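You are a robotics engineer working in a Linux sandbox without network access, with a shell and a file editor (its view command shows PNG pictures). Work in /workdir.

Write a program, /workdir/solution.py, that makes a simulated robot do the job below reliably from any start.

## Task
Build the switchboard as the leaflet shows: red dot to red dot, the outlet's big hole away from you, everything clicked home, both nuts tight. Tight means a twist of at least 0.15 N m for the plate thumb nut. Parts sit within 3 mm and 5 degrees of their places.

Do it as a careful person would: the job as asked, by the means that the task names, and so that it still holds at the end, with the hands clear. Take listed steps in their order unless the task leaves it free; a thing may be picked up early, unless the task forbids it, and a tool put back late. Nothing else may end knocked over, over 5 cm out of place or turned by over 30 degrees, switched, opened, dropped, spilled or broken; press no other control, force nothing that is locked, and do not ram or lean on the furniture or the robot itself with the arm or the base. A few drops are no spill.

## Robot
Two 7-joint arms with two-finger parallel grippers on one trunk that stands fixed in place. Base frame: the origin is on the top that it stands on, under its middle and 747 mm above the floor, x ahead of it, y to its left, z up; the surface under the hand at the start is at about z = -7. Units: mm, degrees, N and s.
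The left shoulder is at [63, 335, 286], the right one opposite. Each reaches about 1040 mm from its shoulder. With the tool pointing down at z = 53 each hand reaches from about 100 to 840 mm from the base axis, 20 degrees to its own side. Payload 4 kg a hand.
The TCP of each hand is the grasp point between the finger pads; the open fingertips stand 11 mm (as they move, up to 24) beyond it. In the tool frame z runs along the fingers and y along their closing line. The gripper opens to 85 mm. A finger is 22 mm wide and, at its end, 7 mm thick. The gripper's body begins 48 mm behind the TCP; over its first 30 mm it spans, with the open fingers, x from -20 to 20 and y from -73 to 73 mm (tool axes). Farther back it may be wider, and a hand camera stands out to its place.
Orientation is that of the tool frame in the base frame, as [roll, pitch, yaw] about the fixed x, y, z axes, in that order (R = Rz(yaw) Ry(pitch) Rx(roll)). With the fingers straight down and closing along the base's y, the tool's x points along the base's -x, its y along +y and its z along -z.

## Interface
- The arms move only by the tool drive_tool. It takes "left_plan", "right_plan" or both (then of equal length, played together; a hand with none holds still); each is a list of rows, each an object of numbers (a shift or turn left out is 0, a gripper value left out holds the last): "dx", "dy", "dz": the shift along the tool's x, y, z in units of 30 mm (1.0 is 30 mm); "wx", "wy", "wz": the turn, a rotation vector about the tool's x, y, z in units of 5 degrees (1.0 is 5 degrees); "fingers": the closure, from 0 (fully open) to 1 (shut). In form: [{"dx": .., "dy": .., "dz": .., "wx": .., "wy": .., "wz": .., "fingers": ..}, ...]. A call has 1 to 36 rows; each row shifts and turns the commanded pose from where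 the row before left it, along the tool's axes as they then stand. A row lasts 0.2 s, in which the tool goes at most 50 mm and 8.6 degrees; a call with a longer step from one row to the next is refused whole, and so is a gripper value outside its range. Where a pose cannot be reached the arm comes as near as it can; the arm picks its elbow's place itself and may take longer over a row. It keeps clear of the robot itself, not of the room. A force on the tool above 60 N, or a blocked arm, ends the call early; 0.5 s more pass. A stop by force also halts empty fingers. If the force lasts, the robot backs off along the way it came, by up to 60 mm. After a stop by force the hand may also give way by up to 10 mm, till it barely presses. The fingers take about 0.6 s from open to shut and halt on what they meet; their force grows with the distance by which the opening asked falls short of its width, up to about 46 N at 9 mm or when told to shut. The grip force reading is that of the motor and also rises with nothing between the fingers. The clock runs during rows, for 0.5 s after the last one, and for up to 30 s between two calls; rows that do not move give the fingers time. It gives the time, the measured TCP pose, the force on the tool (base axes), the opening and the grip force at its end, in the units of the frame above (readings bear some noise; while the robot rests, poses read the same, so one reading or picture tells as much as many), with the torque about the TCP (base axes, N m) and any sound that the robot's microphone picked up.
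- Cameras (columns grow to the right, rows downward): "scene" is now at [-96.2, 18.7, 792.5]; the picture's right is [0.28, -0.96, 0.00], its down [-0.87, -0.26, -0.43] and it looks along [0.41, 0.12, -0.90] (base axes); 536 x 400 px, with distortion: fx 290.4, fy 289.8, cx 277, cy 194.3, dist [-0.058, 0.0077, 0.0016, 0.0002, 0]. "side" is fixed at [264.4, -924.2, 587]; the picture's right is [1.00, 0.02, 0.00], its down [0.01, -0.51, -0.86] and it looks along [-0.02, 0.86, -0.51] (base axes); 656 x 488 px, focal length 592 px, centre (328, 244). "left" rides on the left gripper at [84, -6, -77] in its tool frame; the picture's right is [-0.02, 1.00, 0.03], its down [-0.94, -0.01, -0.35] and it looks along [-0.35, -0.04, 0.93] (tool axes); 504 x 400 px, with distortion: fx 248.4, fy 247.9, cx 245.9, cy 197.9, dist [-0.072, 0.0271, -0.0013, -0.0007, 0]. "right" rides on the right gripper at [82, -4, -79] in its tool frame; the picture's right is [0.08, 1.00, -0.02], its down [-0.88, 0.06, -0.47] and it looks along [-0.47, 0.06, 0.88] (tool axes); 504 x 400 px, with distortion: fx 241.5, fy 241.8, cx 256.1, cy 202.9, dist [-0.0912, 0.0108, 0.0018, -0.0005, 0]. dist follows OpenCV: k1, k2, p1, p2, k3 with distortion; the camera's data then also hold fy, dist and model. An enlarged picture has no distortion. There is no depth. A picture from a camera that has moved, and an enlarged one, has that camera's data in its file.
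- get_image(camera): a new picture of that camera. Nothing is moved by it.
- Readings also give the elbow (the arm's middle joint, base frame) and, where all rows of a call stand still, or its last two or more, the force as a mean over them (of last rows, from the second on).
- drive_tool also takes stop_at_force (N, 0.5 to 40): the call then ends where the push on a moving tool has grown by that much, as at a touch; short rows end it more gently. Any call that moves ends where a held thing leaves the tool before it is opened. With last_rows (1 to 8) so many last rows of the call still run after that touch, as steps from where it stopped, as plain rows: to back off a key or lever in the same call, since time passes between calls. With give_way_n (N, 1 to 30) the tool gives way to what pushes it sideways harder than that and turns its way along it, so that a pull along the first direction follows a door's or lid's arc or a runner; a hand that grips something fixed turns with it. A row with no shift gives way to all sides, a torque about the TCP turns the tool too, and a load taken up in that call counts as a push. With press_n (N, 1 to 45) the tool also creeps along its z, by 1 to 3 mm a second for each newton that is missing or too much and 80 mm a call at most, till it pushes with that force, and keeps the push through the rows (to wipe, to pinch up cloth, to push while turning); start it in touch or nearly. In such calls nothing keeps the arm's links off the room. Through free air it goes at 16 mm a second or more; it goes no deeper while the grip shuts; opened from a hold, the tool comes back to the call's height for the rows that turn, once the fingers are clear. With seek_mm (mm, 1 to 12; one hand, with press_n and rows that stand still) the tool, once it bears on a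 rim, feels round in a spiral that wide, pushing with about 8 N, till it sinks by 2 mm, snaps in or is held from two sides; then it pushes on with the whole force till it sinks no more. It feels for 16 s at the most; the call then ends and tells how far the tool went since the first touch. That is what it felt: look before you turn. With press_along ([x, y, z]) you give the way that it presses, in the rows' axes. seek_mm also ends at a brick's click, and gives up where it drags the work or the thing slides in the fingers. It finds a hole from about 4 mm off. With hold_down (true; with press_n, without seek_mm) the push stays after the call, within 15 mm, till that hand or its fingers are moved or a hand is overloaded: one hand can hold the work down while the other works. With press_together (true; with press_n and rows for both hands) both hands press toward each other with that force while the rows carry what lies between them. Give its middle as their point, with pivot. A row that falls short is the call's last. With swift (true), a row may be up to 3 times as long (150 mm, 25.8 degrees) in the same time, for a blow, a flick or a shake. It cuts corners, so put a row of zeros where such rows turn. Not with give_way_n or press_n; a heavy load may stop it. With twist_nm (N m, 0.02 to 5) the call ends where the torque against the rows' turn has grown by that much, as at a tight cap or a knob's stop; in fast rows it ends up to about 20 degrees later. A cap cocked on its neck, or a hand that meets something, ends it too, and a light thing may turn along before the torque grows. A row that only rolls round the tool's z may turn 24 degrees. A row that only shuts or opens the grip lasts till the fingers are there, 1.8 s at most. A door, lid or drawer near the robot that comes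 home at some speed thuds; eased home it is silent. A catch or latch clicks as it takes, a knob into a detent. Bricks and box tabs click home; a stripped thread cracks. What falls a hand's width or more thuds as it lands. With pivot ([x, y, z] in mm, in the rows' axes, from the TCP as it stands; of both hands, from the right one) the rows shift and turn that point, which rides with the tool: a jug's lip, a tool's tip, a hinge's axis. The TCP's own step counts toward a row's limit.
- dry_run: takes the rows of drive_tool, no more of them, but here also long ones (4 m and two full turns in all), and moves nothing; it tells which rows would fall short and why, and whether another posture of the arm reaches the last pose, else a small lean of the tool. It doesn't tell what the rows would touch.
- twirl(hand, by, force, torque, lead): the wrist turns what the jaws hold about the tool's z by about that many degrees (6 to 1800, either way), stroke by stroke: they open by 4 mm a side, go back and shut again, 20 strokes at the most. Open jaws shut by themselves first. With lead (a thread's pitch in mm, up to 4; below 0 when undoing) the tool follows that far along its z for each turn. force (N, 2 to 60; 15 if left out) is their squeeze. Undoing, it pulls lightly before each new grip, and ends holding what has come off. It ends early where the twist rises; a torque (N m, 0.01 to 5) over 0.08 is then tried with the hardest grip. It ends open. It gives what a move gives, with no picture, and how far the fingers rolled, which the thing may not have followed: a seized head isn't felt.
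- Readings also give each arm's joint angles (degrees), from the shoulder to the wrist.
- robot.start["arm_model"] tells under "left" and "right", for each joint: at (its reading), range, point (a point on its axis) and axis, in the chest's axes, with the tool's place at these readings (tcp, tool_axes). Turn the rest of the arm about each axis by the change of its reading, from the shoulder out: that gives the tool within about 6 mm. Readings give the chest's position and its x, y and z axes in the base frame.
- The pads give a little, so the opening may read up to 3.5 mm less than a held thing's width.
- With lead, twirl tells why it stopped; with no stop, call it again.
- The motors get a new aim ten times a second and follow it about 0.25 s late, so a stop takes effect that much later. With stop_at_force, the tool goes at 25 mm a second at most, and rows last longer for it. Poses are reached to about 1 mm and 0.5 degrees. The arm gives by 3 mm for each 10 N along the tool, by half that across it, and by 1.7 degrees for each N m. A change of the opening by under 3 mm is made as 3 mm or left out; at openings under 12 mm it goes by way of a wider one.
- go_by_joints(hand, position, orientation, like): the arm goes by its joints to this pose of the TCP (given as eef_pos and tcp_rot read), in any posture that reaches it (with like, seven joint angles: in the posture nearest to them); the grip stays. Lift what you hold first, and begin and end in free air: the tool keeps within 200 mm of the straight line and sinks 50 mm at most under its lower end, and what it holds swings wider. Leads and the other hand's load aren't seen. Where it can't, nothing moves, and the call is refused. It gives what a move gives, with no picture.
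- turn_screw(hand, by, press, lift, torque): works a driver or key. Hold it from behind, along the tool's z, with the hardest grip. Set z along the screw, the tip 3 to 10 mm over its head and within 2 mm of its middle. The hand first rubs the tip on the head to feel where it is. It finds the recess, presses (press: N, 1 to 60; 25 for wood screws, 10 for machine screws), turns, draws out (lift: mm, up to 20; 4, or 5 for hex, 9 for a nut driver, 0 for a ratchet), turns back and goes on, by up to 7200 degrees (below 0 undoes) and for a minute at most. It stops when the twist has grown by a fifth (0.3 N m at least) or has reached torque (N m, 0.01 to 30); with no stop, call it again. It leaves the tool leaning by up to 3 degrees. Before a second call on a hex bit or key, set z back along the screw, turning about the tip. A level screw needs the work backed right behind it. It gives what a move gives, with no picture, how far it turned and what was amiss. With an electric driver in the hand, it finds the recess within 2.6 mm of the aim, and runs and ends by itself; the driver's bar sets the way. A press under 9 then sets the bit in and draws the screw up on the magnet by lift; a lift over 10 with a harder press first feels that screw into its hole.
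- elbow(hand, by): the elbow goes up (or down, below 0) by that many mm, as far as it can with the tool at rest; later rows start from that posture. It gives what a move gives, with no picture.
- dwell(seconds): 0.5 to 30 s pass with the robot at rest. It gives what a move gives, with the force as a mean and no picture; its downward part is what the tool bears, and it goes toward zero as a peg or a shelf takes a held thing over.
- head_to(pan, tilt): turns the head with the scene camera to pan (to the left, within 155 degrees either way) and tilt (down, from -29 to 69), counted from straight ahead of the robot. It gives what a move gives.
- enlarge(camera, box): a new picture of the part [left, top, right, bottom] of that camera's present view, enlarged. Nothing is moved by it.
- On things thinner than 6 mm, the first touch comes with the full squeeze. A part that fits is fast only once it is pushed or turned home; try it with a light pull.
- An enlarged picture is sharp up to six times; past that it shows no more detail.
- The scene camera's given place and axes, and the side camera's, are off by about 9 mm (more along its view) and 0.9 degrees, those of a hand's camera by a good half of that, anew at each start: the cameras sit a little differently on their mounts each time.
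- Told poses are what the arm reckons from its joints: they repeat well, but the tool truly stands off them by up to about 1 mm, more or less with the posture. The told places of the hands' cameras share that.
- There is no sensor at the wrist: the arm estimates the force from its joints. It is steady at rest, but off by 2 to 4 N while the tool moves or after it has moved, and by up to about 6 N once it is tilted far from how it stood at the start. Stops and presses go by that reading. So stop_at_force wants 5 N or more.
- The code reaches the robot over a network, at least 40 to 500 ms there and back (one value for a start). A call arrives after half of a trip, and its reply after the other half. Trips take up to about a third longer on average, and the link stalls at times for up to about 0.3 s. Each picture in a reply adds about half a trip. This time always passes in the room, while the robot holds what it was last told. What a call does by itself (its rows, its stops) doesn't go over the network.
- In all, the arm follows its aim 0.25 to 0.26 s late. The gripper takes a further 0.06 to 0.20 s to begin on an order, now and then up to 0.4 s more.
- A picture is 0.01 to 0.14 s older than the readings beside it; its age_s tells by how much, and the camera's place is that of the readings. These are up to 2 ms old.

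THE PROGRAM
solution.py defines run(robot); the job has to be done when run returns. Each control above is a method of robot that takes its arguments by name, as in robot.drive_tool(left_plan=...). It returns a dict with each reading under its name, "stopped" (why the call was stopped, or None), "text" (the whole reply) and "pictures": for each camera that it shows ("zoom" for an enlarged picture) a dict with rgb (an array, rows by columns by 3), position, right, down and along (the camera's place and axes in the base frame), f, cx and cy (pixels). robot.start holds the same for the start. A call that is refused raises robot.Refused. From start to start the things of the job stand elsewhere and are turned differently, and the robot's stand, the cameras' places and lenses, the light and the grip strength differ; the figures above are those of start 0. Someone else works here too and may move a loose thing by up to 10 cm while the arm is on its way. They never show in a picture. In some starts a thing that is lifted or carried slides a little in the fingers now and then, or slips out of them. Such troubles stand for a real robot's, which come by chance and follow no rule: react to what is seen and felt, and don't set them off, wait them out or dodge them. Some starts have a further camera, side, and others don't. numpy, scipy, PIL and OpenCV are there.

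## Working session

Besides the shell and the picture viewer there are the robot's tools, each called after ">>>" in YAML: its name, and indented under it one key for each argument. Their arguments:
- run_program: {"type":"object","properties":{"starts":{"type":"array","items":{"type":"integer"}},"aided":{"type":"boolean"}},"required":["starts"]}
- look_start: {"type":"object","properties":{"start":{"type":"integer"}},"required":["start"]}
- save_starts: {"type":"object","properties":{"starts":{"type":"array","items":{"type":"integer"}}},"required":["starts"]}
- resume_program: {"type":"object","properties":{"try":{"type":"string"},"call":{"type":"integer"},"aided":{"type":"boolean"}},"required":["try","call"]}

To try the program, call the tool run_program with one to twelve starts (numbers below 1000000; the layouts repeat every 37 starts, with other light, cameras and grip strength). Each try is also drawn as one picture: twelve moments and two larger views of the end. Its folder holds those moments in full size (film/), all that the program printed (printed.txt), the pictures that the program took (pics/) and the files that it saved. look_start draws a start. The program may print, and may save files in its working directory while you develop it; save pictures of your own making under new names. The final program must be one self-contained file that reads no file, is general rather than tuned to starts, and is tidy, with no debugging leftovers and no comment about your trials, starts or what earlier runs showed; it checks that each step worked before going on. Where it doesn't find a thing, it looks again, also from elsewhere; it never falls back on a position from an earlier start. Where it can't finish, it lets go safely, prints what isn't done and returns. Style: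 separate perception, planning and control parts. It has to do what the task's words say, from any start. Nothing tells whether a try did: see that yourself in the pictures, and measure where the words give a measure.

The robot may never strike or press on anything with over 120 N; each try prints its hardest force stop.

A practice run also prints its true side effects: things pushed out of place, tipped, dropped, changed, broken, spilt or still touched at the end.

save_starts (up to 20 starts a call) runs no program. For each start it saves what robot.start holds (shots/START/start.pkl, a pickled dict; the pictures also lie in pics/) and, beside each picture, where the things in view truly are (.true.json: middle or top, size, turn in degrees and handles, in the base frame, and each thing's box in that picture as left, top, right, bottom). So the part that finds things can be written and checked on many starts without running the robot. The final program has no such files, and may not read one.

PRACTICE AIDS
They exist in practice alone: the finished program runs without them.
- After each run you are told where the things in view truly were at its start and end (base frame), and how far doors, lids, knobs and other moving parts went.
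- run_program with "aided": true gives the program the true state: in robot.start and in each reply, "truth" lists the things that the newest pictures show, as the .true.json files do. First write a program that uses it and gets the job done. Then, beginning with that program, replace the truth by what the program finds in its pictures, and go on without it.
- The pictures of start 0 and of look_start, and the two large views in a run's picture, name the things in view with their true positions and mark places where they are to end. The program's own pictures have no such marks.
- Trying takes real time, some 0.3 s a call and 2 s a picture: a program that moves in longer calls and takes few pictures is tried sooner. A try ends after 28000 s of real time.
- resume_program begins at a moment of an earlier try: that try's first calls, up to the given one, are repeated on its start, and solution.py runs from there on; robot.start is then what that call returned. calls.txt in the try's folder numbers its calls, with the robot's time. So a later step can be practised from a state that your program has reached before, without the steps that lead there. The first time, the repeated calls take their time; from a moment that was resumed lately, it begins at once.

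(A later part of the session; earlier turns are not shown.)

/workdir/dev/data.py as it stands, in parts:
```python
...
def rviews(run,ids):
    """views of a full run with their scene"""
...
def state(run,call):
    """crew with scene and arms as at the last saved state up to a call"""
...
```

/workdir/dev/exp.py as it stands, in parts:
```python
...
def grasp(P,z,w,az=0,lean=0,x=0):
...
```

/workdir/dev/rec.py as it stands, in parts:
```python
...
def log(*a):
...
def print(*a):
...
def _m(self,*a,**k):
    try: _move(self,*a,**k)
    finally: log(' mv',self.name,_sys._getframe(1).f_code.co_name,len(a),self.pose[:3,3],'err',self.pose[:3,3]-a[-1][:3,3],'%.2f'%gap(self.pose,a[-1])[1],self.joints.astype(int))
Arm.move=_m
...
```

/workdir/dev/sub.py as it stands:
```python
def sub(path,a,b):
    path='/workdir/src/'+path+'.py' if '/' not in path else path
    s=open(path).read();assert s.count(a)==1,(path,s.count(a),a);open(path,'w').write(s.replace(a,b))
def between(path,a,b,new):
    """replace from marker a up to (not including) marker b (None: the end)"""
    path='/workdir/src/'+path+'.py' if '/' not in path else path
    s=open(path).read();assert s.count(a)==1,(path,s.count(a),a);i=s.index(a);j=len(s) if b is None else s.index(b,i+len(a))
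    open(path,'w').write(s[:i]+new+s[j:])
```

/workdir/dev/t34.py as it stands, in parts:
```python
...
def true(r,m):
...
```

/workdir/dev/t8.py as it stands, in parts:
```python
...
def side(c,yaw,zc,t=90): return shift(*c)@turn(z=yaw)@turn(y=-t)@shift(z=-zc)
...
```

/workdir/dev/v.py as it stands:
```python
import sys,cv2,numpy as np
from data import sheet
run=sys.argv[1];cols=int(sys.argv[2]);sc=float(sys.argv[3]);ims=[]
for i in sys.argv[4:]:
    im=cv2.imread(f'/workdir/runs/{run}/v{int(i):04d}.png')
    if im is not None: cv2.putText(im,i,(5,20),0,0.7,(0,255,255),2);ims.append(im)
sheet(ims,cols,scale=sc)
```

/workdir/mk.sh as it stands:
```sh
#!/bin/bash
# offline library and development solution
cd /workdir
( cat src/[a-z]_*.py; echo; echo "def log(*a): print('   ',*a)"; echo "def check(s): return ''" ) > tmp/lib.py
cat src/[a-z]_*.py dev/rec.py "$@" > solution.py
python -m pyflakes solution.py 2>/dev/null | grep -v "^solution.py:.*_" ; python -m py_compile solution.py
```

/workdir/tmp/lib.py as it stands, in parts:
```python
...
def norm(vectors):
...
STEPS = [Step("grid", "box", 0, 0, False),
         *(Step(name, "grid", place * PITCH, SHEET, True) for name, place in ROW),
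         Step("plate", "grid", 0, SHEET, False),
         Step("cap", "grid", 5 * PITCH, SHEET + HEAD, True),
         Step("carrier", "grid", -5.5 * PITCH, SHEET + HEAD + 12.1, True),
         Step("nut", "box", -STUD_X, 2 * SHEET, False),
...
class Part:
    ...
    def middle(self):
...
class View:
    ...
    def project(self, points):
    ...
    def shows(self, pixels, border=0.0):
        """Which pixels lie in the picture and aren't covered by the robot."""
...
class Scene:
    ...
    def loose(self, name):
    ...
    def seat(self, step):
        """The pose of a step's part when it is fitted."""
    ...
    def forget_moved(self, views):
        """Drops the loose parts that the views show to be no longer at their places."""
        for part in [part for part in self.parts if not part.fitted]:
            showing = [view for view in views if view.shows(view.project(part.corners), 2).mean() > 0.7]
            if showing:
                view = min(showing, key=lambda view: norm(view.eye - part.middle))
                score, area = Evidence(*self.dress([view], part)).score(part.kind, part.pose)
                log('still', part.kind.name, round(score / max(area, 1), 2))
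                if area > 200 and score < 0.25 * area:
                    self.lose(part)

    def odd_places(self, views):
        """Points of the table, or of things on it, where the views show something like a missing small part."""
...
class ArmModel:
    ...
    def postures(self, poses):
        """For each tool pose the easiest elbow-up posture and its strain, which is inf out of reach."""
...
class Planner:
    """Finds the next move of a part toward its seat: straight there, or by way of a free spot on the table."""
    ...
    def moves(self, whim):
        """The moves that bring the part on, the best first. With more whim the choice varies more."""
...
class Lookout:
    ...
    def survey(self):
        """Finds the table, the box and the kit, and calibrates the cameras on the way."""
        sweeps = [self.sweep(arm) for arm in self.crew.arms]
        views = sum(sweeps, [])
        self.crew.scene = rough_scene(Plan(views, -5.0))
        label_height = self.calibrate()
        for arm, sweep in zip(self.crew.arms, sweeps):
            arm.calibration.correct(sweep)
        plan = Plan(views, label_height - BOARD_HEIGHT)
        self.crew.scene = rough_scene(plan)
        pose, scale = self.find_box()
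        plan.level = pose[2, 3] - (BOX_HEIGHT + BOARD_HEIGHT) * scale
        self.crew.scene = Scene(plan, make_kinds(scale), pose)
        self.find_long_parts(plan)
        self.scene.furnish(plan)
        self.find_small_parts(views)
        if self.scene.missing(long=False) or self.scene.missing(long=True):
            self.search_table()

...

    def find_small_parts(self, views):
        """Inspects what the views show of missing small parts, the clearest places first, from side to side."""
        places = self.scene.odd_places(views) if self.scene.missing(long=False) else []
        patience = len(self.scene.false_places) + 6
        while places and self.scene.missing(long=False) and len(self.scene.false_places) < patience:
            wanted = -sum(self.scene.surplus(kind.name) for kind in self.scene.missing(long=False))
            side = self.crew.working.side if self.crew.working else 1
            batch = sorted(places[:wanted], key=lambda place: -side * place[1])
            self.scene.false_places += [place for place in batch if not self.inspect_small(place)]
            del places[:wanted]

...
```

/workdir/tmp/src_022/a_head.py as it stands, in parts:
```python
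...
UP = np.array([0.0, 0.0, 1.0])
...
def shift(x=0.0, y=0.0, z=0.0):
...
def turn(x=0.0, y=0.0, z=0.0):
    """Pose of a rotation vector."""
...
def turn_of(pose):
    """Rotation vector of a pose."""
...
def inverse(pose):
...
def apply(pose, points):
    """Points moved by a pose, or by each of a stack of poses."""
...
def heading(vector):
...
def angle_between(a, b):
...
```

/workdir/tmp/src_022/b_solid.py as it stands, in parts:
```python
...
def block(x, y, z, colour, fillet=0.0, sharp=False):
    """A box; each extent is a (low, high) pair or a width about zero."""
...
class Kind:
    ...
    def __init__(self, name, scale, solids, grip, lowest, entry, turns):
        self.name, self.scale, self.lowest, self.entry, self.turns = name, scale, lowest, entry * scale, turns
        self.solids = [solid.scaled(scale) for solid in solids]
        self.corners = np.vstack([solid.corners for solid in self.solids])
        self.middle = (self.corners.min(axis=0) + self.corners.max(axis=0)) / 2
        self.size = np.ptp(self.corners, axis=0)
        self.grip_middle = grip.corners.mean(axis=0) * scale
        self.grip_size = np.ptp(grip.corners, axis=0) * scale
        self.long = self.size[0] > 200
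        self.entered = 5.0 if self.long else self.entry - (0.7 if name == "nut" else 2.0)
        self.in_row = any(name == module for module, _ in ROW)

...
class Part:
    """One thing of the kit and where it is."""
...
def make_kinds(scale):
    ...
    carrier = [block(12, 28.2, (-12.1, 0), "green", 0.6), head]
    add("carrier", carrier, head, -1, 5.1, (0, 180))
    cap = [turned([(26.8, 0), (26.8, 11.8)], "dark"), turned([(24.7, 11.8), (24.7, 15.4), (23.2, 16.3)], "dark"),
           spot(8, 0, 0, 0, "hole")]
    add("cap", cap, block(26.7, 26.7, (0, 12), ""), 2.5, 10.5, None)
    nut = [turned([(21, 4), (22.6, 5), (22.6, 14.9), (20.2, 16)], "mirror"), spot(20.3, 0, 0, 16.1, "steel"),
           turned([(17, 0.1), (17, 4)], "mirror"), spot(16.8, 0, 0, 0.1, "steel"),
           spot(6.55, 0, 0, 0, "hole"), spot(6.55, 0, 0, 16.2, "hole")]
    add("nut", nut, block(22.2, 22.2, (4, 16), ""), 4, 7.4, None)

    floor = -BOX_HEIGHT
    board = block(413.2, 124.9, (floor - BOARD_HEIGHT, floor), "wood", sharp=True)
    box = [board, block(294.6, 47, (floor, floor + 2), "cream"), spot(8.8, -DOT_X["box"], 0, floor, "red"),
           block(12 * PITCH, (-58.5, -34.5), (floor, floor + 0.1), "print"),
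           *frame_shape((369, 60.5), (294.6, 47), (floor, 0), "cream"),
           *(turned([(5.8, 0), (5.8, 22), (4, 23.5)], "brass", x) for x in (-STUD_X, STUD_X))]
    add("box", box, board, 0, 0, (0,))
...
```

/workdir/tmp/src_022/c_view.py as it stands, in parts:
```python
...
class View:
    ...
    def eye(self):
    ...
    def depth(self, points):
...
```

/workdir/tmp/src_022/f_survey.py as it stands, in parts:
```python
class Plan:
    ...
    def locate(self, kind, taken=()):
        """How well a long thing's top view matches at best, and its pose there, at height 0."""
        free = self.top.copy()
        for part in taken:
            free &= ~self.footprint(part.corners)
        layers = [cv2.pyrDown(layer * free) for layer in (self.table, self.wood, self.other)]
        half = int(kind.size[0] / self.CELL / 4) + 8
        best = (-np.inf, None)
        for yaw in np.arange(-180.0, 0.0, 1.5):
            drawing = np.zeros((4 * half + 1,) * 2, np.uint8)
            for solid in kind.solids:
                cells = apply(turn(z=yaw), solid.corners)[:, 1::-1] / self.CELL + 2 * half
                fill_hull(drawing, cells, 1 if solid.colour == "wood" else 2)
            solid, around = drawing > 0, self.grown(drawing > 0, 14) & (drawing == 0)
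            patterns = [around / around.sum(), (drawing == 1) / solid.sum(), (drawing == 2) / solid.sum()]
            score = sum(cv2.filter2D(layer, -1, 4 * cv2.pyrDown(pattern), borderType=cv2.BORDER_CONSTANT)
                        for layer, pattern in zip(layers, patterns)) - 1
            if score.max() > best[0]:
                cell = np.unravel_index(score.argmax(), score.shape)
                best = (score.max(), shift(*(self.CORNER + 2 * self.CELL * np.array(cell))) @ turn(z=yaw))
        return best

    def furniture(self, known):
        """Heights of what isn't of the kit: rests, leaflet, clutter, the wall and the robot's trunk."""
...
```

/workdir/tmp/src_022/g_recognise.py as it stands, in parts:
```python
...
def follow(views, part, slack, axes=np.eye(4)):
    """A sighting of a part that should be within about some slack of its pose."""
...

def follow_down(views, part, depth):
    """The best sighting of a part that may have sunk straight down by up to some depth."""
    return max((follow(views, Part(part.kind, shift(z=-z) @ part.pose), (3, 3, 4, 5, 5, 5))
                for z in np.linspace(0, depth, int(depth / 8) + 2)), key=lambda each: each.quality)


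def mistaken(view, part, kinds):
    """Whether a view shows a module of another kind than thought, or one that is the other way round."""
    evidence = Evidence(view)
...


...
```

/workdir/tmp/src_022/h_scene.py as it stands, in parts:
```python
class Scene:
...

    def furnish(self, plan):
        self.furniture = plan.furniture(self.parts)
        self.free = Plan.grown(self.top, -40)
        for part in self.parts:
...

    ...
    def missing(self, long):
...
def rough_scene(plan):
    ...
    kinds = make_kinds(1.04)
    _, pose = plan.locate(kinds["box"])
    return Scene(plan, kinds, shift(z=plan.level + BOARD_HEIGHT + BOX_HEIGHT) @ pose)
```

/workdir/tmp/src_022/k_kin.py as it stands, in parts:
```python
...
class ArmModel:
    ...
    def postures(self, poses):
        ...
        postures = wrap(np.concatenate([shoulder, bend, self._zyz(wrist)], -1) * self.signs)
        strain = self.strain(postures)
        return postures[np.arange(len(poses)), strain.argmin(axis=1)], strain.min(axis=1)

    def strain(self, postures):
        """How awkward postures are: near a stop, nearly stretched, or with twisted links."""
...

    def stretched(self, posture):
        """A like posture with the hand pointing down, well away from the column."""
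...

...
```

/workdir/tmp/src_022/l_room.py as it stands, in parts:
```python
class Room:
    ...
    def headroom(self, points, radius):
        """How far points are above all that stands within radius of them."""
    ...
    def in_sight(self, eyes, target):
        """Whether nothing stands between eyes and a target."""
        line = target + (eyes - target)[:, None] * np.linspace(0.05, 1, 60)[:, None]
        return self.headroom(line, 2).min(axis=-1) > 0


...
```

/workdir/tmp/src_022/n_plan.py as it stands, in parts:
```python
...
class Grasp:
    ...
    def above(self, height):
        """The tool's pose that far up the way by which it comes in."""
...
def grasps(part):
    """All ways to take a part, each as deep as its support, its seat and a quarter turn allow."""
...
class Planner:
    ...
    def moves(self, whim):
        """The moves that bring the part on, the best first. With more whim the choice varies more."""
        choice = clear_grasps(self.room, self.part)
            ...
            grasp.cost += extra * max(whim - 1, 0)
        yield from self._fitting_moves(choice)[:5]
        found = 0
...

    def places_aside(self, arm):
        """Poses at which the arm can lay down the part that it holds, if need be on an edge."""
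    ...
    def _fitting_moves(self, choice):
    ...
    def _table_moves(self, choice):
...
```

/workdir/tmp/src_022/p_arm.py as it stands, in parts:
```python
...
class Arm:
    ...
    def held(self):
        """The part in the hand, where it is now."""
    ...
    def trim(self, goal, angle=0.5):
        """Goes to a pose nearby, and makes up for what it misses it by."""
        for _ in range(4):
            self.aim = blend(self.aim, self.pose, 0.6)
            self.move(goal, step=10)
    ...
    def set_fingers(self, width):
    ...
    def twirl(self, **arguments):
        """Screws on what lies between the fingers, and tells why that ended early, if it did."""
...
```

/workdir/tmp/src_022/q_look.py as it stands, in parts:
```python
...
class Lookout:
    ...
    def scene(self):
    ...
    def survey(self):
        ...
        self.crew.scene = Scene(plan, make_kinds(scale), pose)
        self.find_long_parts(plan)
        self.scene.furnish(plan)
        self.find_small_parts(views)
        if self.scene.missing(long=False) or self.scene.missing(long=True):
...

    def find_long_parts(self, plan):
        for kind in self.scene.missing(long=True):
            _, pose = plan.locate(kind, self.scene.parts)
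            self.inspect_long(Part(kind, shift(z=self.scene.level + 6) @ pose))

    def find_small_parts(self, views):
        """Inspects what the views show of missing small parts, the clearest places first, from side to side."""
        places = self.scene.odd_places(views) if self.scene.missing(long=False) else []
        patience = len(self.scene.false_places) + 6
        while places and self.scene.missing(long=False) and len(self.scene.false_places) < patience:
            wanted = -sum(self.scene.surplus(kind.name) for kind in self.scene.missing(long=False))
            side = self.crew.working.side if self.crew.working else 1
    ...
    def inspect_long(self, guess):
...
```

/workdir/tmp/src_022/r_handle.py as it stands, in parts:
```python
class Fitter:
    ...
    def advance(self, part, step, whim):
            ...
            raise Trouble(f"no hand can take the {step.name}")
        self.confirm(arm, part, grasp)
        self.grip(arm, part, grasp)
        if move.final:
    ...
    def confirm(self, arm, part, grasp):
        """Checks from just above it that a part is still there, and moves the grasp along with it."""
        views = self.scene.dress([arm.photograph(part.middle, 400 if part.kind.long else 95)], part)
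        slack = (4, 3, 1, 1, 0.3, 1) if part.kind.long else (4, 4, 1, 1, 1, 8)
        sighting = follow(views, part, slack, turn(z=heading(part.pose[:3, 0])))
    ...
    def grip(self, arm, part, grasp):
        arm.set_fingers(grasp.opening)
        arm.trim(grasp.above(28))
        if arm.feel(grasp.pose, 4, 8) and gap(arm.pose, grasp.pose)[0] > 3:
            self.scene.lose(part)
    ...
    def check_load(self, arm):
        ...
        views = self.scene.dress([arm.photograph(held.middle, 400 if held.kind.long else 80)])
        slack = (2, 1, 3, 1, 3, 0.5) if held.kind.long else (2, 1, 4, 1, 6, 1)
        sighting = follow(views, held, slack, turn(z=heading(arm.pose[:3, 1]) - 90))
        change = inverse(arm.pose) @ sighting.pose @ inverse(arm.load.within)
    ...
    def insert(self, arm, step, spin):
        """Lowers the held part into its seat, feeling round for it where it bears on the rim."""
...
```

```bash
cd /workdir && cat > tmp/e.py <<'E'
import sys;sys.path.insert(0,'dev')
from sub import *
between('g_recognise','def follow_down','def mistaken','''def follow_down(views, part, depth, slack, axes=np.eye(4)):
    """The best sighting of a part that may have sunk straight down by up to some depth."""
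    sightings = []
    for z in np.linspace(0, depth, int(depth / (1.5 * slack[2])) + 2):
        sightings.append(follow(views, Part(part.kind, shift(z=-z) @ part.pose), slack, axes))
        if sightings[-1].support > 0.85:
            break
    return max(sightings, key=lambda each: each.quality)


''')
sub('q_look','0, 60))\n','0, 60), (3, 3, 4, 5, 5, 5))\n')
sub('r_handle','''        slack = (2, 1, 3, 1, 3, 0.5) if held.kind.long else (2, 1, 4, 1, 6, 1)
        sighting = follow(views, held, slack, turn''','''        slack = (2, 1, 3, 1, 3, 0.5) if held.kind.long else (2, 1, 2, 1, 6, 1)
        sighting = follow_down(views, held, 4 if held.kind.long else 11, slack, turn''')
sub('r_handle','(4, 3, 1, 1, 0.3, 1) if part.kind.long else (4, 4, 1, 1, 1, 8)','(4, 3, 0, 2, 0.3, 1) if part.kind.long else (4, 4, 0, 4, 4, 8)')
sub('r_handle','''        self.confirm(arm, part, grasp)
''','''        arm.set_fingers(grasp.opening)
        self.confirm(arm, part, grasp)
''')
sub('r_handle','''        arm.set_fingers(grasp.opening)
        arm.trim(grasp.above(28))''','''        arm.trim(grasp.above(28))''')
# nut
sub('b_solid','''block(22.2, 22.2, (4, 16), ""), 4, 7.4, None)''','''block(22.2, 22.2, (4, 16), ""), 6.5, 7.4, None)''')
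between('r_handle','            for _ in range(4):\n                stopped','        finally:','''            for by in (1800, 1080):
                stopped = stopped or arm.twirl(by=by, force=20, torque=0.25, lead=1.0)
                log('twirl', stopped, arm.pose[:3, 3] - start[:3, 3], turn_of(arm.pose @ inverse(start)), arm.width)
''')
# long parts explained before they are inspected
sub('h_scene','''    def furnish(self, plan):
        self.furniture = plan.furniture(self.parts)
''','''    def furnish(self, plan, guesses=()):
        self.furniture = plan.furniture([*self.parts, *guesses])
''')
between('q_look','    def find_long_parts','    def find_small_parts','''    def find_long_parts(self, plan):
        guesses = []
        for kind in self.scene.missing(long=True):
            pose = plan.locate(kind, self.scene.parts + guesses)
            guesses.append(Part(kind, shift(z=self.scene.level + 6) @ pose))
        self.scene.furnish(plan, guesses)
        for guess in guesses:
            self.inspect_long(guess)
        self.scene.furnish(plan)

''')
sub('q_look','''        self.find_long_parts(plan)
        self.scene.furnish(plan)
''','''        self.find_long_parts(plan)
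''')
sub('f_survey','''"""How well a long thing's top view matches at best, and its pose there, at height 0."""''','''"""The pose, at height 0, at which a long thing's top view matches best."""''')
sub('f_survey','        return best\n','        return best[1]\n')
sub('h_scene','_, pose = plan.locate','pose = plan.locate')
sub('l_room','''        """Whether nothing stands between eyes and a target."""
''','''        """Whether nothing stands between eyes and a target, or the top of what stands there."""
        target = target - min(self.headroom(target, 2), 0) * UP
''')
# the head's post
sub('k_kin','''        strain = self.strain(postures)
''','''        strain = self.strain(postures) + self._post_strain(elbow, reach)
''')
sub('k_kin','''    def stretched(self''','''    def _post_strain(self, elbow, reach):
        """The strain of links that come near the head's post, as they are or with the elbow at its highest."""
        links = self.shoulder + np.stack([0.8 * elbow, elbow, (2 * elbow + reach) / 3, (elbow + 2 * reach) / 3])
        distance = np.hypot(links[..., 0] - 10 + links[..., 2] / 4, links[..., 1]).min(axis=0)
        distance = np.minimum(distance, distance[:, :1])
        return np.where(distance < 115, np.inf, np.maximum(170 - distance, 0))

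    def stretched(self''')
E
python tmp/e.py && ./mk.sh && cat > dev/t35.py <<'E'
from t34 import *
for v in rviews('022_start8',[761,680])+rviews('022_start2',[577])+rviews('022_start9',[1037]):
    r=v.rec;p=Part(v.K[r['load'][0]],r['tool']@r['load'][1]);ax=turn(z=heading(r['tool'][:3,1])-90);T=true(r,p.middle)
    for z in (0,3,6,9):
        B=follow([v],Part(p.kind,shift(z=-z)@p.pose),(2,1,2,1,6,1),ax);print(v.id,z,apply(B.pose,p.kind.middle)-T['centre'],round(B.support,2),round(B.match,2))
E
export OMP_NUM_THREADS=1; python dev/t35.py; awk '/ c9[0-4][0-9]\]/' runs/022_start8/out.txt | grep "felt\|sought\|load\|align\|trimmed" | sed 's/array//g;s/\[ */[/g;s/  */ /g' | cut -c1-110 | head -24
```

```text
680 0 [ -8.67  -2.07 -17.14] 0.57 0.66
680 3 [ -7.5   -0.09 -11.73] 0.58 0.64
680 6 [ -4.63   0.28 -15.29] 0.63 0.7
680 9 [-10.43   0.63 -23.35] 0.73 0.68
761 0 [-0.66  3.04 -3.43] 0.53 0.17
761 3 [-0.41  0.29  0.4 ] 0.95 0.16
761 6 [-0.47  0.6  -0.09] 0.94 0.17
761 9 [-0.53  0.84 -0.4 ] 0.93 0.17
577 0 [ 0.2  -1.07  1.33] 0.89 0.04
577 3 [ 0.26 -0.02  0.06] 0.99 0.04
577 6 [ 1.28  1.18 -4.93] 0.63 0.07
577 9 [ 0.    3.84 -4.81] 0.73 0.05
1037 0 [0.63 1.2  1.84] 1.0 0.69
1037 3 [0.02 0.58 0.72] 1.0 0.7
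1037 6 [-0.52 -0.16 -0.4 ] 1.0 0.72
1037 9 [-5.33 -4.31 -6.49] 0.25 0.73
[1700 c909] load [-0.1 -0. -0.3] [-0. 0.1 0. ] m 0.46 s 0.93 T [0.5 -0.5 -0.1] tilt 0
[1700 c910] align box [-0.3 -0.2 -0. ] 0.01 1.0 129
[1703 c912] trimmed [0.4 -0.1 10.6] [-0.1 0.3 -0.1]
[1705 c913] felt True [0.4 -0.1 7.7] [0.5 -0.7 1.8] [0.3 -0.2 0.1]
[1708 c915] sought {} [0.4 -0.1 7.7]
[1711 c917] load [0.1 0. 0.4] [0. 0.1 -0. ] m 0.34 s 0.94 T [0.1 -0.3 0.3] tilt 0
[1711 c918] align box [0.2 -0.2 0. ] -0.02 0.99 97
[1714 c920] trimmed [0.6 0.2 11.2] [0.1 -0.1 -0.1]
[1716 c921] felt True [0.2 0.3 7.3] [-1.1 0.1 2.2] [0.1 -0.4 0.1]
[1719 c923] sought {} [0.2 0.3 7.3]
[1721 c925] load [0. -0. 0.] [-0. 0. -0.] m 0.34 s 0.93 T [0.4 -0.7 -0.1] tilt 0
[1721 c926] align box [-0.1 -0. 0. ] -0.02 0.99 98
[1725 c928] trimmed [-0.3 -0. 10.4] [0.1 -0.2 -0. ]
[1726 c929] felt True [0.5 0.3 7.8] [0.4 -0.3 2.5] [0.2 -0.2 0. ]
[1730 c931] sought {} [0.5 0.3 7.8]
[1732 c933] load [0.1 -0. 0.2] [-0. 0.1 -0. ] m 0.31 s 0.98 T [0.3 -1. 0.5] tilt 0
[1732 c934] align box [-0.1 -0. 0. ] -0.01 0.99 98
[1735 c936] trimmed [0.2 -0.4 11.5] [-0.2 0.4 -0. ]
[1737 c937] felt True [-0.4 -0.4 7.6] [0.6 -0.2 2.7] [0. -0. 0.1]
[1740 c939] sought {} [-0.4 -0.5 7.6]
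```

```bash
cd /workdir && awk '/ c9[4-9][0-9]\]| c10[0-9][0-9]\]/' runs/022_start8/out.txt | grep "felt\|sought\|load\|twirl \|rolled\|PRINT\|confirm\|grip\|verify\|note\|stopped in" | sed 's/array//g;s/\[ */[/g;s/  */ /g;s/stops so far: 1//' | cut -c1-130; python dev/v.py 022_start8 3 0.7 909 910 934 2>/dev/null
```

```text
[1742 c940] ..  stopped in row 4 (left hand): the force on the tool changed by as much as was asked; the commanded pose now lies o
[1742 c940] PRINT Trying again: the nut doesn't go into its place.
[1743 c941] ..  stopped in row 4 (left hand): the force on the tool changed by as much as was asked; the commanded pose now lies o
[1750 c947] confirm [0.8 -0.4 -0. ] [0. 0. -0.] m 0.19 s 0.93 T [-0. -0.6 0.6] tilt 0
[1758 c952] grip -1.6 [-0. -0.5 0.3] [-0.6 -2.1 2.5] 40.4
[1760 c953] ..  stopped in row 4 (left hand): the force on the tool changed by as much as was asked; the commanded pose now lies o
[1808 c954] ..  fingers rolled: 720.0 strokes: 5
[1808 c954] twirl None [-0.3 0.2 -2.3] [-1.3 -0.9 -179.9] 34.0
[1861 c956] ..  fingers rolled: 720.0 strokes: 5
[1861 c956] twirl None [0.2 -0.2 -3.4] [1. 0.5 179.9] 33.1
[1868 c959] PRINT Trying again: the left hand ended 0 mm and 103 degrees short.
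[1880 c964] confirm [-0.2 -0.4 -0. ] [-0. 0. 0.] m 0.12 s 0.95 T [-0.5 -1.1 1. ] tilt 0
[1889 c970] grip -0.1 [0.2 0.1 0.6] [0.7 -1.4 3.4] 40.9
[1891 c971] ..  stopped in row 4 (left hand): the force on the tool changed by as much as was asked; the commanded pose now lies o
[1948 c972] ..  fingers rolled: 720.0 strokes: 6
[1948 c972] twirl None [0.2 0.1 -2. ] [0.4 0.5 0.2] 35.2
[1960 c974] ..  fingers rolled: 1.0 strokes: 2 stopped: the twist at the wrist rose to the torque asked for
[1960 c974] twirl the twist at the wrist rose to the torque asked for [-0.1 0.1 -2. ] [0.2 -0. -11.9] 34.8
[1969 c982] verify nut 2.2 0.2 0.7 m 0.30 s 0.96 T [-0.2 -0.8 -0.4] tilt 0
[1988 c988] confirm [0. 0. -0.] [-0. -0. -0.] m 0.68 s 0.95 T [-0.2 0.1 -0.1] tilt 0
[1995 c992] grip -1.6 [-0.3 0.3 0.2] [2.3 -4.1 3.7] 41.4
[2000 c996] ..  stopped in row 7 (right hand): the held thing left the tool; the commanded pose is now the measured one
[2000 c996] PRINT Trying again: the nut slipped in the right hand.
[2029 c1018] note nut [150.5 -423.4 2. ] 90 m 0.54 s 0.88 T [0.5 0.6 -0. ] tilt 90
[2036 c1021] confirm [0. 0.2 0. ] [0. 0. 0.1] m 0.40 s 0.90 T [0.5 0.8 -0. ] tilt 90
[2044 c1025] grip -1.6 [0.9 -0.6 0.5] [0.1 -1.3 3.3] 40.7
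[2053 c1030] load [0. 0.1 -0. ] [0. -0. 0.] m 0.46 s 1.00 T [-0.3 -0.1 -0.1] tilt 1
[2066 c1037] confirm [-0.2 -0.5 0. ] [0. -0. -0.] m 0.58 s 0.98 T [-0.2 0.5 -0.6] tilt 0
[2073 c1041] grip -0.5 [0. 0.4 0.5] [-1.1 1.3 3. ] 40.6
[2081 c1046] load [-0. 0. -0.2] [0. 0.1 0. ] m 0.54 s 0.90 T [0.5 -0.2 0.1] tilt 1
[2087 c1050] ..  stopped in row 4 (right hand): the force on the tool changed by as much as was asked; the commanded pose now lies
[2087 c1050] felt True [0.4 -0.2 7.2] [0. -1. 2.3] [0.1 -0. -0.1]
[2135 c1051] ..  fingers rolled: 720.0 strokes: 5
[2135 c1051] twirl None [-0.5 -0.1 -1.9] [-0.1 1.3 179.5] 33.1
[2198 c1053] ..  fingers rolled: 720.0 strokes: 5
[2198 c1053] twirl None [-0.1 -0.3 -4.2] [-0.7 0.4 0. ] 33.1
[2256 c1055] ..  fingers rolled: 720.0 strokes: 5
[2256 c1055] twirl None [-0.8 -0. -6.1] [-0.5 0.3 -0.5] 33.1
[2277 c1057] ..  fingers rolled: 11.0 strokes: 2 stopped: the twist at the wrist rose to the torque asked for
[2277 c1057] twirl the twist at the wrist rose to the torque asked for [-0.3 -1.1 -6.2] [-0.3 0.2 157.2] 33.1
[2287 c1065] verify nut 2.2 0.4 0.8 m 0.27 s 0.95 T [0.3 0.1 -0.2] tilt 0
[2298 c1068] PRINT The switchboard is built.
```

View /workdir/tmp/m.png

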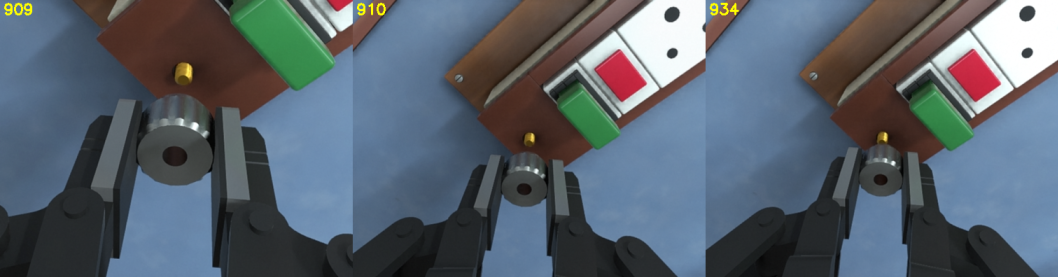

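```bash
cd /workdir && cat > tmp/e.py <<'E'
import sys;sys.path.insert(0,'dev')
from sub import *
sub('g_recognise','sightings[-1].support > 0.85','sightings[-1].support > 0.92')
sub('b_solid','6.5, 7.4, None)','6.5, 11, None)')
sub('b_solid','self.entry - (0.7 if name == "nut" else 2.0)','self.entry - 2.0')
between('n_plan','''        yield from self._fitting_moves(choice)[:5]''','    def places_aside','''        for attempt in range(12):
            fitting = self._fitting_moves(choice) if attempt < 5 else []
            move = next(iter(fitting or filter(self._leads_on, self._table_moves(choice))), None)
            if not move:
                break
            yield move
            for grasp in choice:
                turned_by = angle_between(grasp.pose[:3, :3].T, move.grasp.pose[:3, :3].T)
                grasp.cost += 3 * (turned_by[2] < 8) + 10 * (turned_by.max() < 3)

''')
sub('n_plan','"""The moves that bring the part on, the best first. With more whim the choice varies more."""','"""Moves that bring the part on: the best, then ones with other grasps. With more whim they vary more."""')
E
python tmp/e.py && ./mk.sh; f(){ grep -v "stops so\| odd \| still " | sed 's/array//g;s/\[ */[/g;s/  */ /g' | cut -c1-$1; }; awk '/ c4[3-9][0-9]\]| c5[0-3][0-9]\]/' runs/022_start2/out.txt | grep -v " mv \| posture" | f 130 | head -30; awk '/ c5[5-6][0-9]\]| c57[0-2]\]/' runs/022_start8/out.txt | f 200 | tail -n +3
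```

```text
[778 c432] confirm [0.9 -0.3 0.1] [-0. 0. 0.2] m 0.81 s 0.98 T [1. 0. 1.1] tilt 90
[784 c436] grip -41.2 [0.2 -0.2 -0.7] [-0.9 2.3 -0.7] 41.1
[786 c437] PRINT Trying again: the fingers didn't get the switch.
[816 c459] note regulator [-49. 550.8 14.7] 90 m 0.70 s 0.06 T none
[827 c466] note switch [253.4 544.9 4.2] 90 m 0.77 s 0.91 T [1.4 -0.1 1.2] tilt 90
[836 c472] note regulator [-42.6 610.2 11.5] 91 m 0.62 s 0.06 T none
[852 c481] note regulator [594.2 405.8 -6.9] 42 m 0.57 s 0.29 T none
[869 c490] note regulator [581.7 343.8 3.6] 42 m 0.68 s 0.23 T none
[888 c499] note regulator [565.6 280.3 15.1] 60 m 0.67 s 0.20 T none
[902 c506] note nut [289.8 618.7 1.1] 0 m 0.03 s 0.38 T WRONG switch [1.8 -12.3 -1.9] tilt 90
[911 c512] note cap [171. 149.4 0.4] 2 m 0.76 s 0.99 T [1. 0.4 0.4] tilt 0
[911 c512] ADVANCE switch [253.4 544.9 4.2] rss 239 cpu 91
[911 c512] move switch left 12.9 [324. 722. 9.1] lean 28 w 41 61 togo 0.0
[918 c515] confirm [-0.3 0.3 -0. ] [-0. -0. 0.1] m 0.80 s 0.99 T [1.1 0.2 1.1] tilt 90
[925 c519] grip 0.0 [0.1 -0.2 0.3] [-0.2 1.9 -0.4] 50.7
[933 c524] load [-0.4 0. -0.1] [-0. -0.4 0. ] m 0.77 s 1.00 T [0.2 -0.1 -0.9] tilt 0
[937 c526] laid False [-0.1 -0.2 -1.5] [0.3 -1.5 5. ]
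[940 c528] ADVANCE switch [324. 722. 10.3] rss 239 cpu 92
[940 c528] move switch left 6.0 final lean 0 w 41 61 togo 0.0
[944 c531] confirm [-0.3 0. -0. ] [0. 0. -0.3] m 0.81 s 1.00 T [0.7 0. 0.3] tilt 0
[950 c535] grip 0.0 [0.5 0.1 0.2] [-0.5 0.7 0.8] 50.9
[1070 c551] move switch right 11.2 [180. 74. 7.9] lean 28 w 43 63 togo 0.0
[1079 c553] mv right travel 26 [379.8 61.8 72.7] err [0.9 -0.2 0.4] 0.39 [15 46 -29 99 -13 34 -85]
[1079 c554] confirm [-0.1 0.3 0. ] [-0. -0. -0.1] m 0.81 s 0.99 T [-0.1 0.3 -0.9] tilt 90
[1082 c556] mv right trim 1 [379.3 62.1 45.1] err [0.6 -0.2 -0.2] 0.32 [15 49 -28 100 -12 31 -84]
[1086 c558] grip 0.1 [-0.2 0.3 0.8] [0. -1.7 1.2] 40.4
[1089 c560] mv right rise 1 [379.4 61.8 42.2] err [0.7 -0.5 -0.1] 0.34 [16 50 -28 100 -13 30 -83]
[1089 c561] NOFOLLOW right 23 [168.6 83.5 23.6] row 22, 23 (row 22: the arm would meet the other arm; short by 105.0 mm and 0.0 degrees; another posture of the arm reaches the last pose)
[1089 c562] NOFOLLOW right 23 [168.6 83.5 23.6] row 22, 23 (row 22: the arm would meet the other arm; short by 105.0 mm and 0.0 degrees; another posture of the arm reaches the last pose)
[1089 c563] NOFOLLOW right 29 [168.6 83.5 23.6] row 17, 18 (row 17: the arm would meet the other arm; short by 100.0 mm and 0.0 degrees; another posture of the arm reaches the last pose)
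[1089 c564] NOFOLLOW right 29 [168.6 83.5 23.6] row 17, 18 (row 17: the arm would meet the other arm; short by 102.0 mm and 0.0 degrees; another posture of the arm reaches the last pose)
[1089 c565] NOFOLLOW right 36 [168.6 83.5 23.6] row 21, 22 (row 21: the arm would meet the other arm; short by 102.0 mm and 0.0 degrees; another posture of the arm reaches the last pose)
[1089 c566] NOFOLLOW right 36 [168.6 83.5 23.6] row 21, 22 (row 21: the arm would meet the other arm; short by 102.0 mm and 0.0 degrees; another posture of the arm reaches the last pose)
[1089 c567] NOFOLLOW right 48 [168.6 83.5 23.6] row 27, 28 (row 27: the arm would meet the other arm; short by 102.0 mm and 0.0 degrees; another posture of the arm reaches the last pose)
[1089 c568] NOFOLLOW right 48 [168.6 83.5 23.6] row 27, 28 (row 27: the arm would meet the other arm; short by 100.0 mm and 0.0 degrees; another posture of the arm reaches the last pose)
[1089 c568] PRINT Trying again: the right hand finds no way with the switch.
[1096 c570] mv right travel 19 [551.1 150.4 44.7] err [1. -0.7 1.1] 0.20 [78 73 23 64 49 57 -124]
[1098 c572] mv right travel 5 [551. 150.4 44.8] err [0.9 -0.7 1.2] 0.22 [78 73 23 64 49 57 -124]
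```

```bash
cd /workdir && cat > tmp/e.py <<'E'
import sys;sys.path.insert(0,'dev')
from sub import *
between('k_kin','    def _post_strain','    def stretched','''    def _crowding(self, elbow, reach):
        """The strain of links near the head's post or the other arm, as they are or with the elbow at its highest."""
        links = [0.8 * elbow, *(elbow + share * (reach - elbow) for share in (0, 0.33, 0.67, 1))]
        x, y, z = np.moveaxis(self.shoulder + links, -1, 0)
        to_post, to_arm = np.hypot(x - 10 + z / 4, y), np.hypot(x - self.shoulder[0], y + self.shoulder[1]) - 20
        distance = np.minimum(to_post, to_arm).min(axis=0)
        distance = np.minimum(distance, distance[:, :1])
        return np.where(distance < 115, np.inf, np.maximum(170 - distance, 0))

''')
sub('k_kin','self._post_strain(','self._crowding(')
sub('h_scene','''            showing = [view for view in views if view.shows(view.project(part.corners), 2).mean() > 0.7]
''','''            showing = [view for view in views if view.shows(view.project(part.corners), 2).mean() > 0.7
                       and angle_between(view.eye - part.middle, UP) < 50]
''')
sub('q_look','''    def find_small_parts(self, views):
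        """Inspects what the views show of missing small parts, the clearest places first, from side to side."""
        places = self.scene.odd_places(views) if self.scene.missing(long=False) else []
''','''    def find_small_parts(self, views, near=None):
        """Inspects what the views show of missing small parts, the clearest places first, from side to side."""
        places = self.scene.odd_places(views) if self.scene.missing(long=False) else []
        places = [place for place in places if near is None or norm(place - near) < 220]
''')
sub('q_look','''part)))
        self.find_small_parts(views)''','''part)))
        self.find_small_parts(views, target)''')
E
python tmp/e.py && ./mk.sh; cat > dev/t36.py <<'E'
from data import *
import lib;lib.log=lambda *a:None
for run in sys.argv[1:]:
    import glob
    crew=state(run,int(sorted(glob.glob(f'/workdir/runs/{run}/s[0-9]*.pkl'))[0][-8:-4]));sc=crew.scene;print(run)
    for step in STEPS:
        if not sc.loose(step.name): continue
        p=sc.loose(step.name)[0];o=f'{step.name[:4]} {p.middle[:2].astype(int)}'
        for k in range(5):
            t0=time.time();m=next(Planner(crew,p,sc.seat(step)).moves(0),None)
            if not m: o+=' NONE';break
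            g=m.place@inverse(m.grasp.within);lean=lambda t:round(np.degrees(np.arctan2(t[2,0],-t[2,2])))
            o+=f' |{m.arm.name[0]} c{m.cost:.0f} {lean(m.grasp.pose)}>{lean(g)} {"" if m.final else m.place[:2,3].astype(int)}';p.pose=m.place;crew.working=m.arm;m.arm.joints=m.arm.model.postures(g[None])[0][0]
            if m.final: break
        p.pose=sc.seat(step);p.fitted=True;print(o)
E
export OMP_NUM_THREADS=1; python dev/t36.py 022_start2 > tmp/a.txt & python dev/t36.py 022_start8 >tmp/b.txt; wait; cat tmp/a.txt tmp/b.txt
```

```text
022_start2
grid [416 -18] |r c2 0>1 
fuse [ 253 -238] |l c14 -21>67 [ 252 -214] |l c5 11>11 
indi [401 794] |l c13 -28>62 [324 722] |l c5 11>11 
outl [136 509] |l c7 -21>-22 
swit [119 638] |l c12 -28>62 [156 650] |l c8 -11>-11 
swit [288 631] |l c11 -28>62 [276 626] |l c7 -11>-11 
swit [332 544] |l c12 -28>62 [300 578] |l c6 11>11 
swit [180 378] |l c40 21>21 [298 554] |l c11 -28>62 [300 554] |l c6 -11>-11 
swit [ 297 -113] |l c11 -28>62 [516 -94] |r c2 0>0 
bell [307 -33] |l c12 -28>62 [ 252 -142] |l c5 0>0 
regu [125  24] |r c4 -11>-11 
plat [443 480] |l c8 -21>-21 
cap [171 149] |r c2 0>0 
carr [ 140 -238] |r c12 -28>55 [ 156 -190] |l c6 -11>-11 
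nut [133 283] |r c11 -21>-21 [300 -22] |l c6 0>0 
nut [201 -56] |l c3 0>0 
022_start8
grid [479  34] |l c5 0>0 
fuse [ 374 -554] |r c11 -28>62 [ 372 -574] |r c3 0>0 
indi [ 363 -726] |r c10 -28>62 [ 324 -814] |r c3 0>0 
outl [ 234 -225] |l c3 0>0 
swit [ 195 -328] |l c36 -11>-11 [ 180 -143] |r c13 -28>62 [ 156 -142] |l c4 0>0 
swit [362  21] |r c36 -33>-33 [371  75] |r c11 -28>62 [564 146] |l c4 0>0 
swit [226  22] |l c11 -28>61 [180  74] |r c5 0>0 
swit [ 23 142] |r c31 0>2 [157 146] |r c15 -28>62 [156 146] |r c4 0>0 
swit [220 226] |r c15 -28>62 [180 194] |r c5 0>0 
bell [281  95] |r c11 62>-28 [324  98] |r c5 -11>-11 
regu [93 -9] |r c6 -11>-11 
plat [ 512 -456] |r c4 0>0 
cap [ 371 -484] |r c3 -11>-11 
carr [ 568 -393] |r c11 -21>64 [ 636 -454] |r c1 0>0 
nut [ 142 -233] |l c15 -4>-4 
nut [ 122 -390] |r c14 62>62 [ 252 -598] |r c5 0>0 
```

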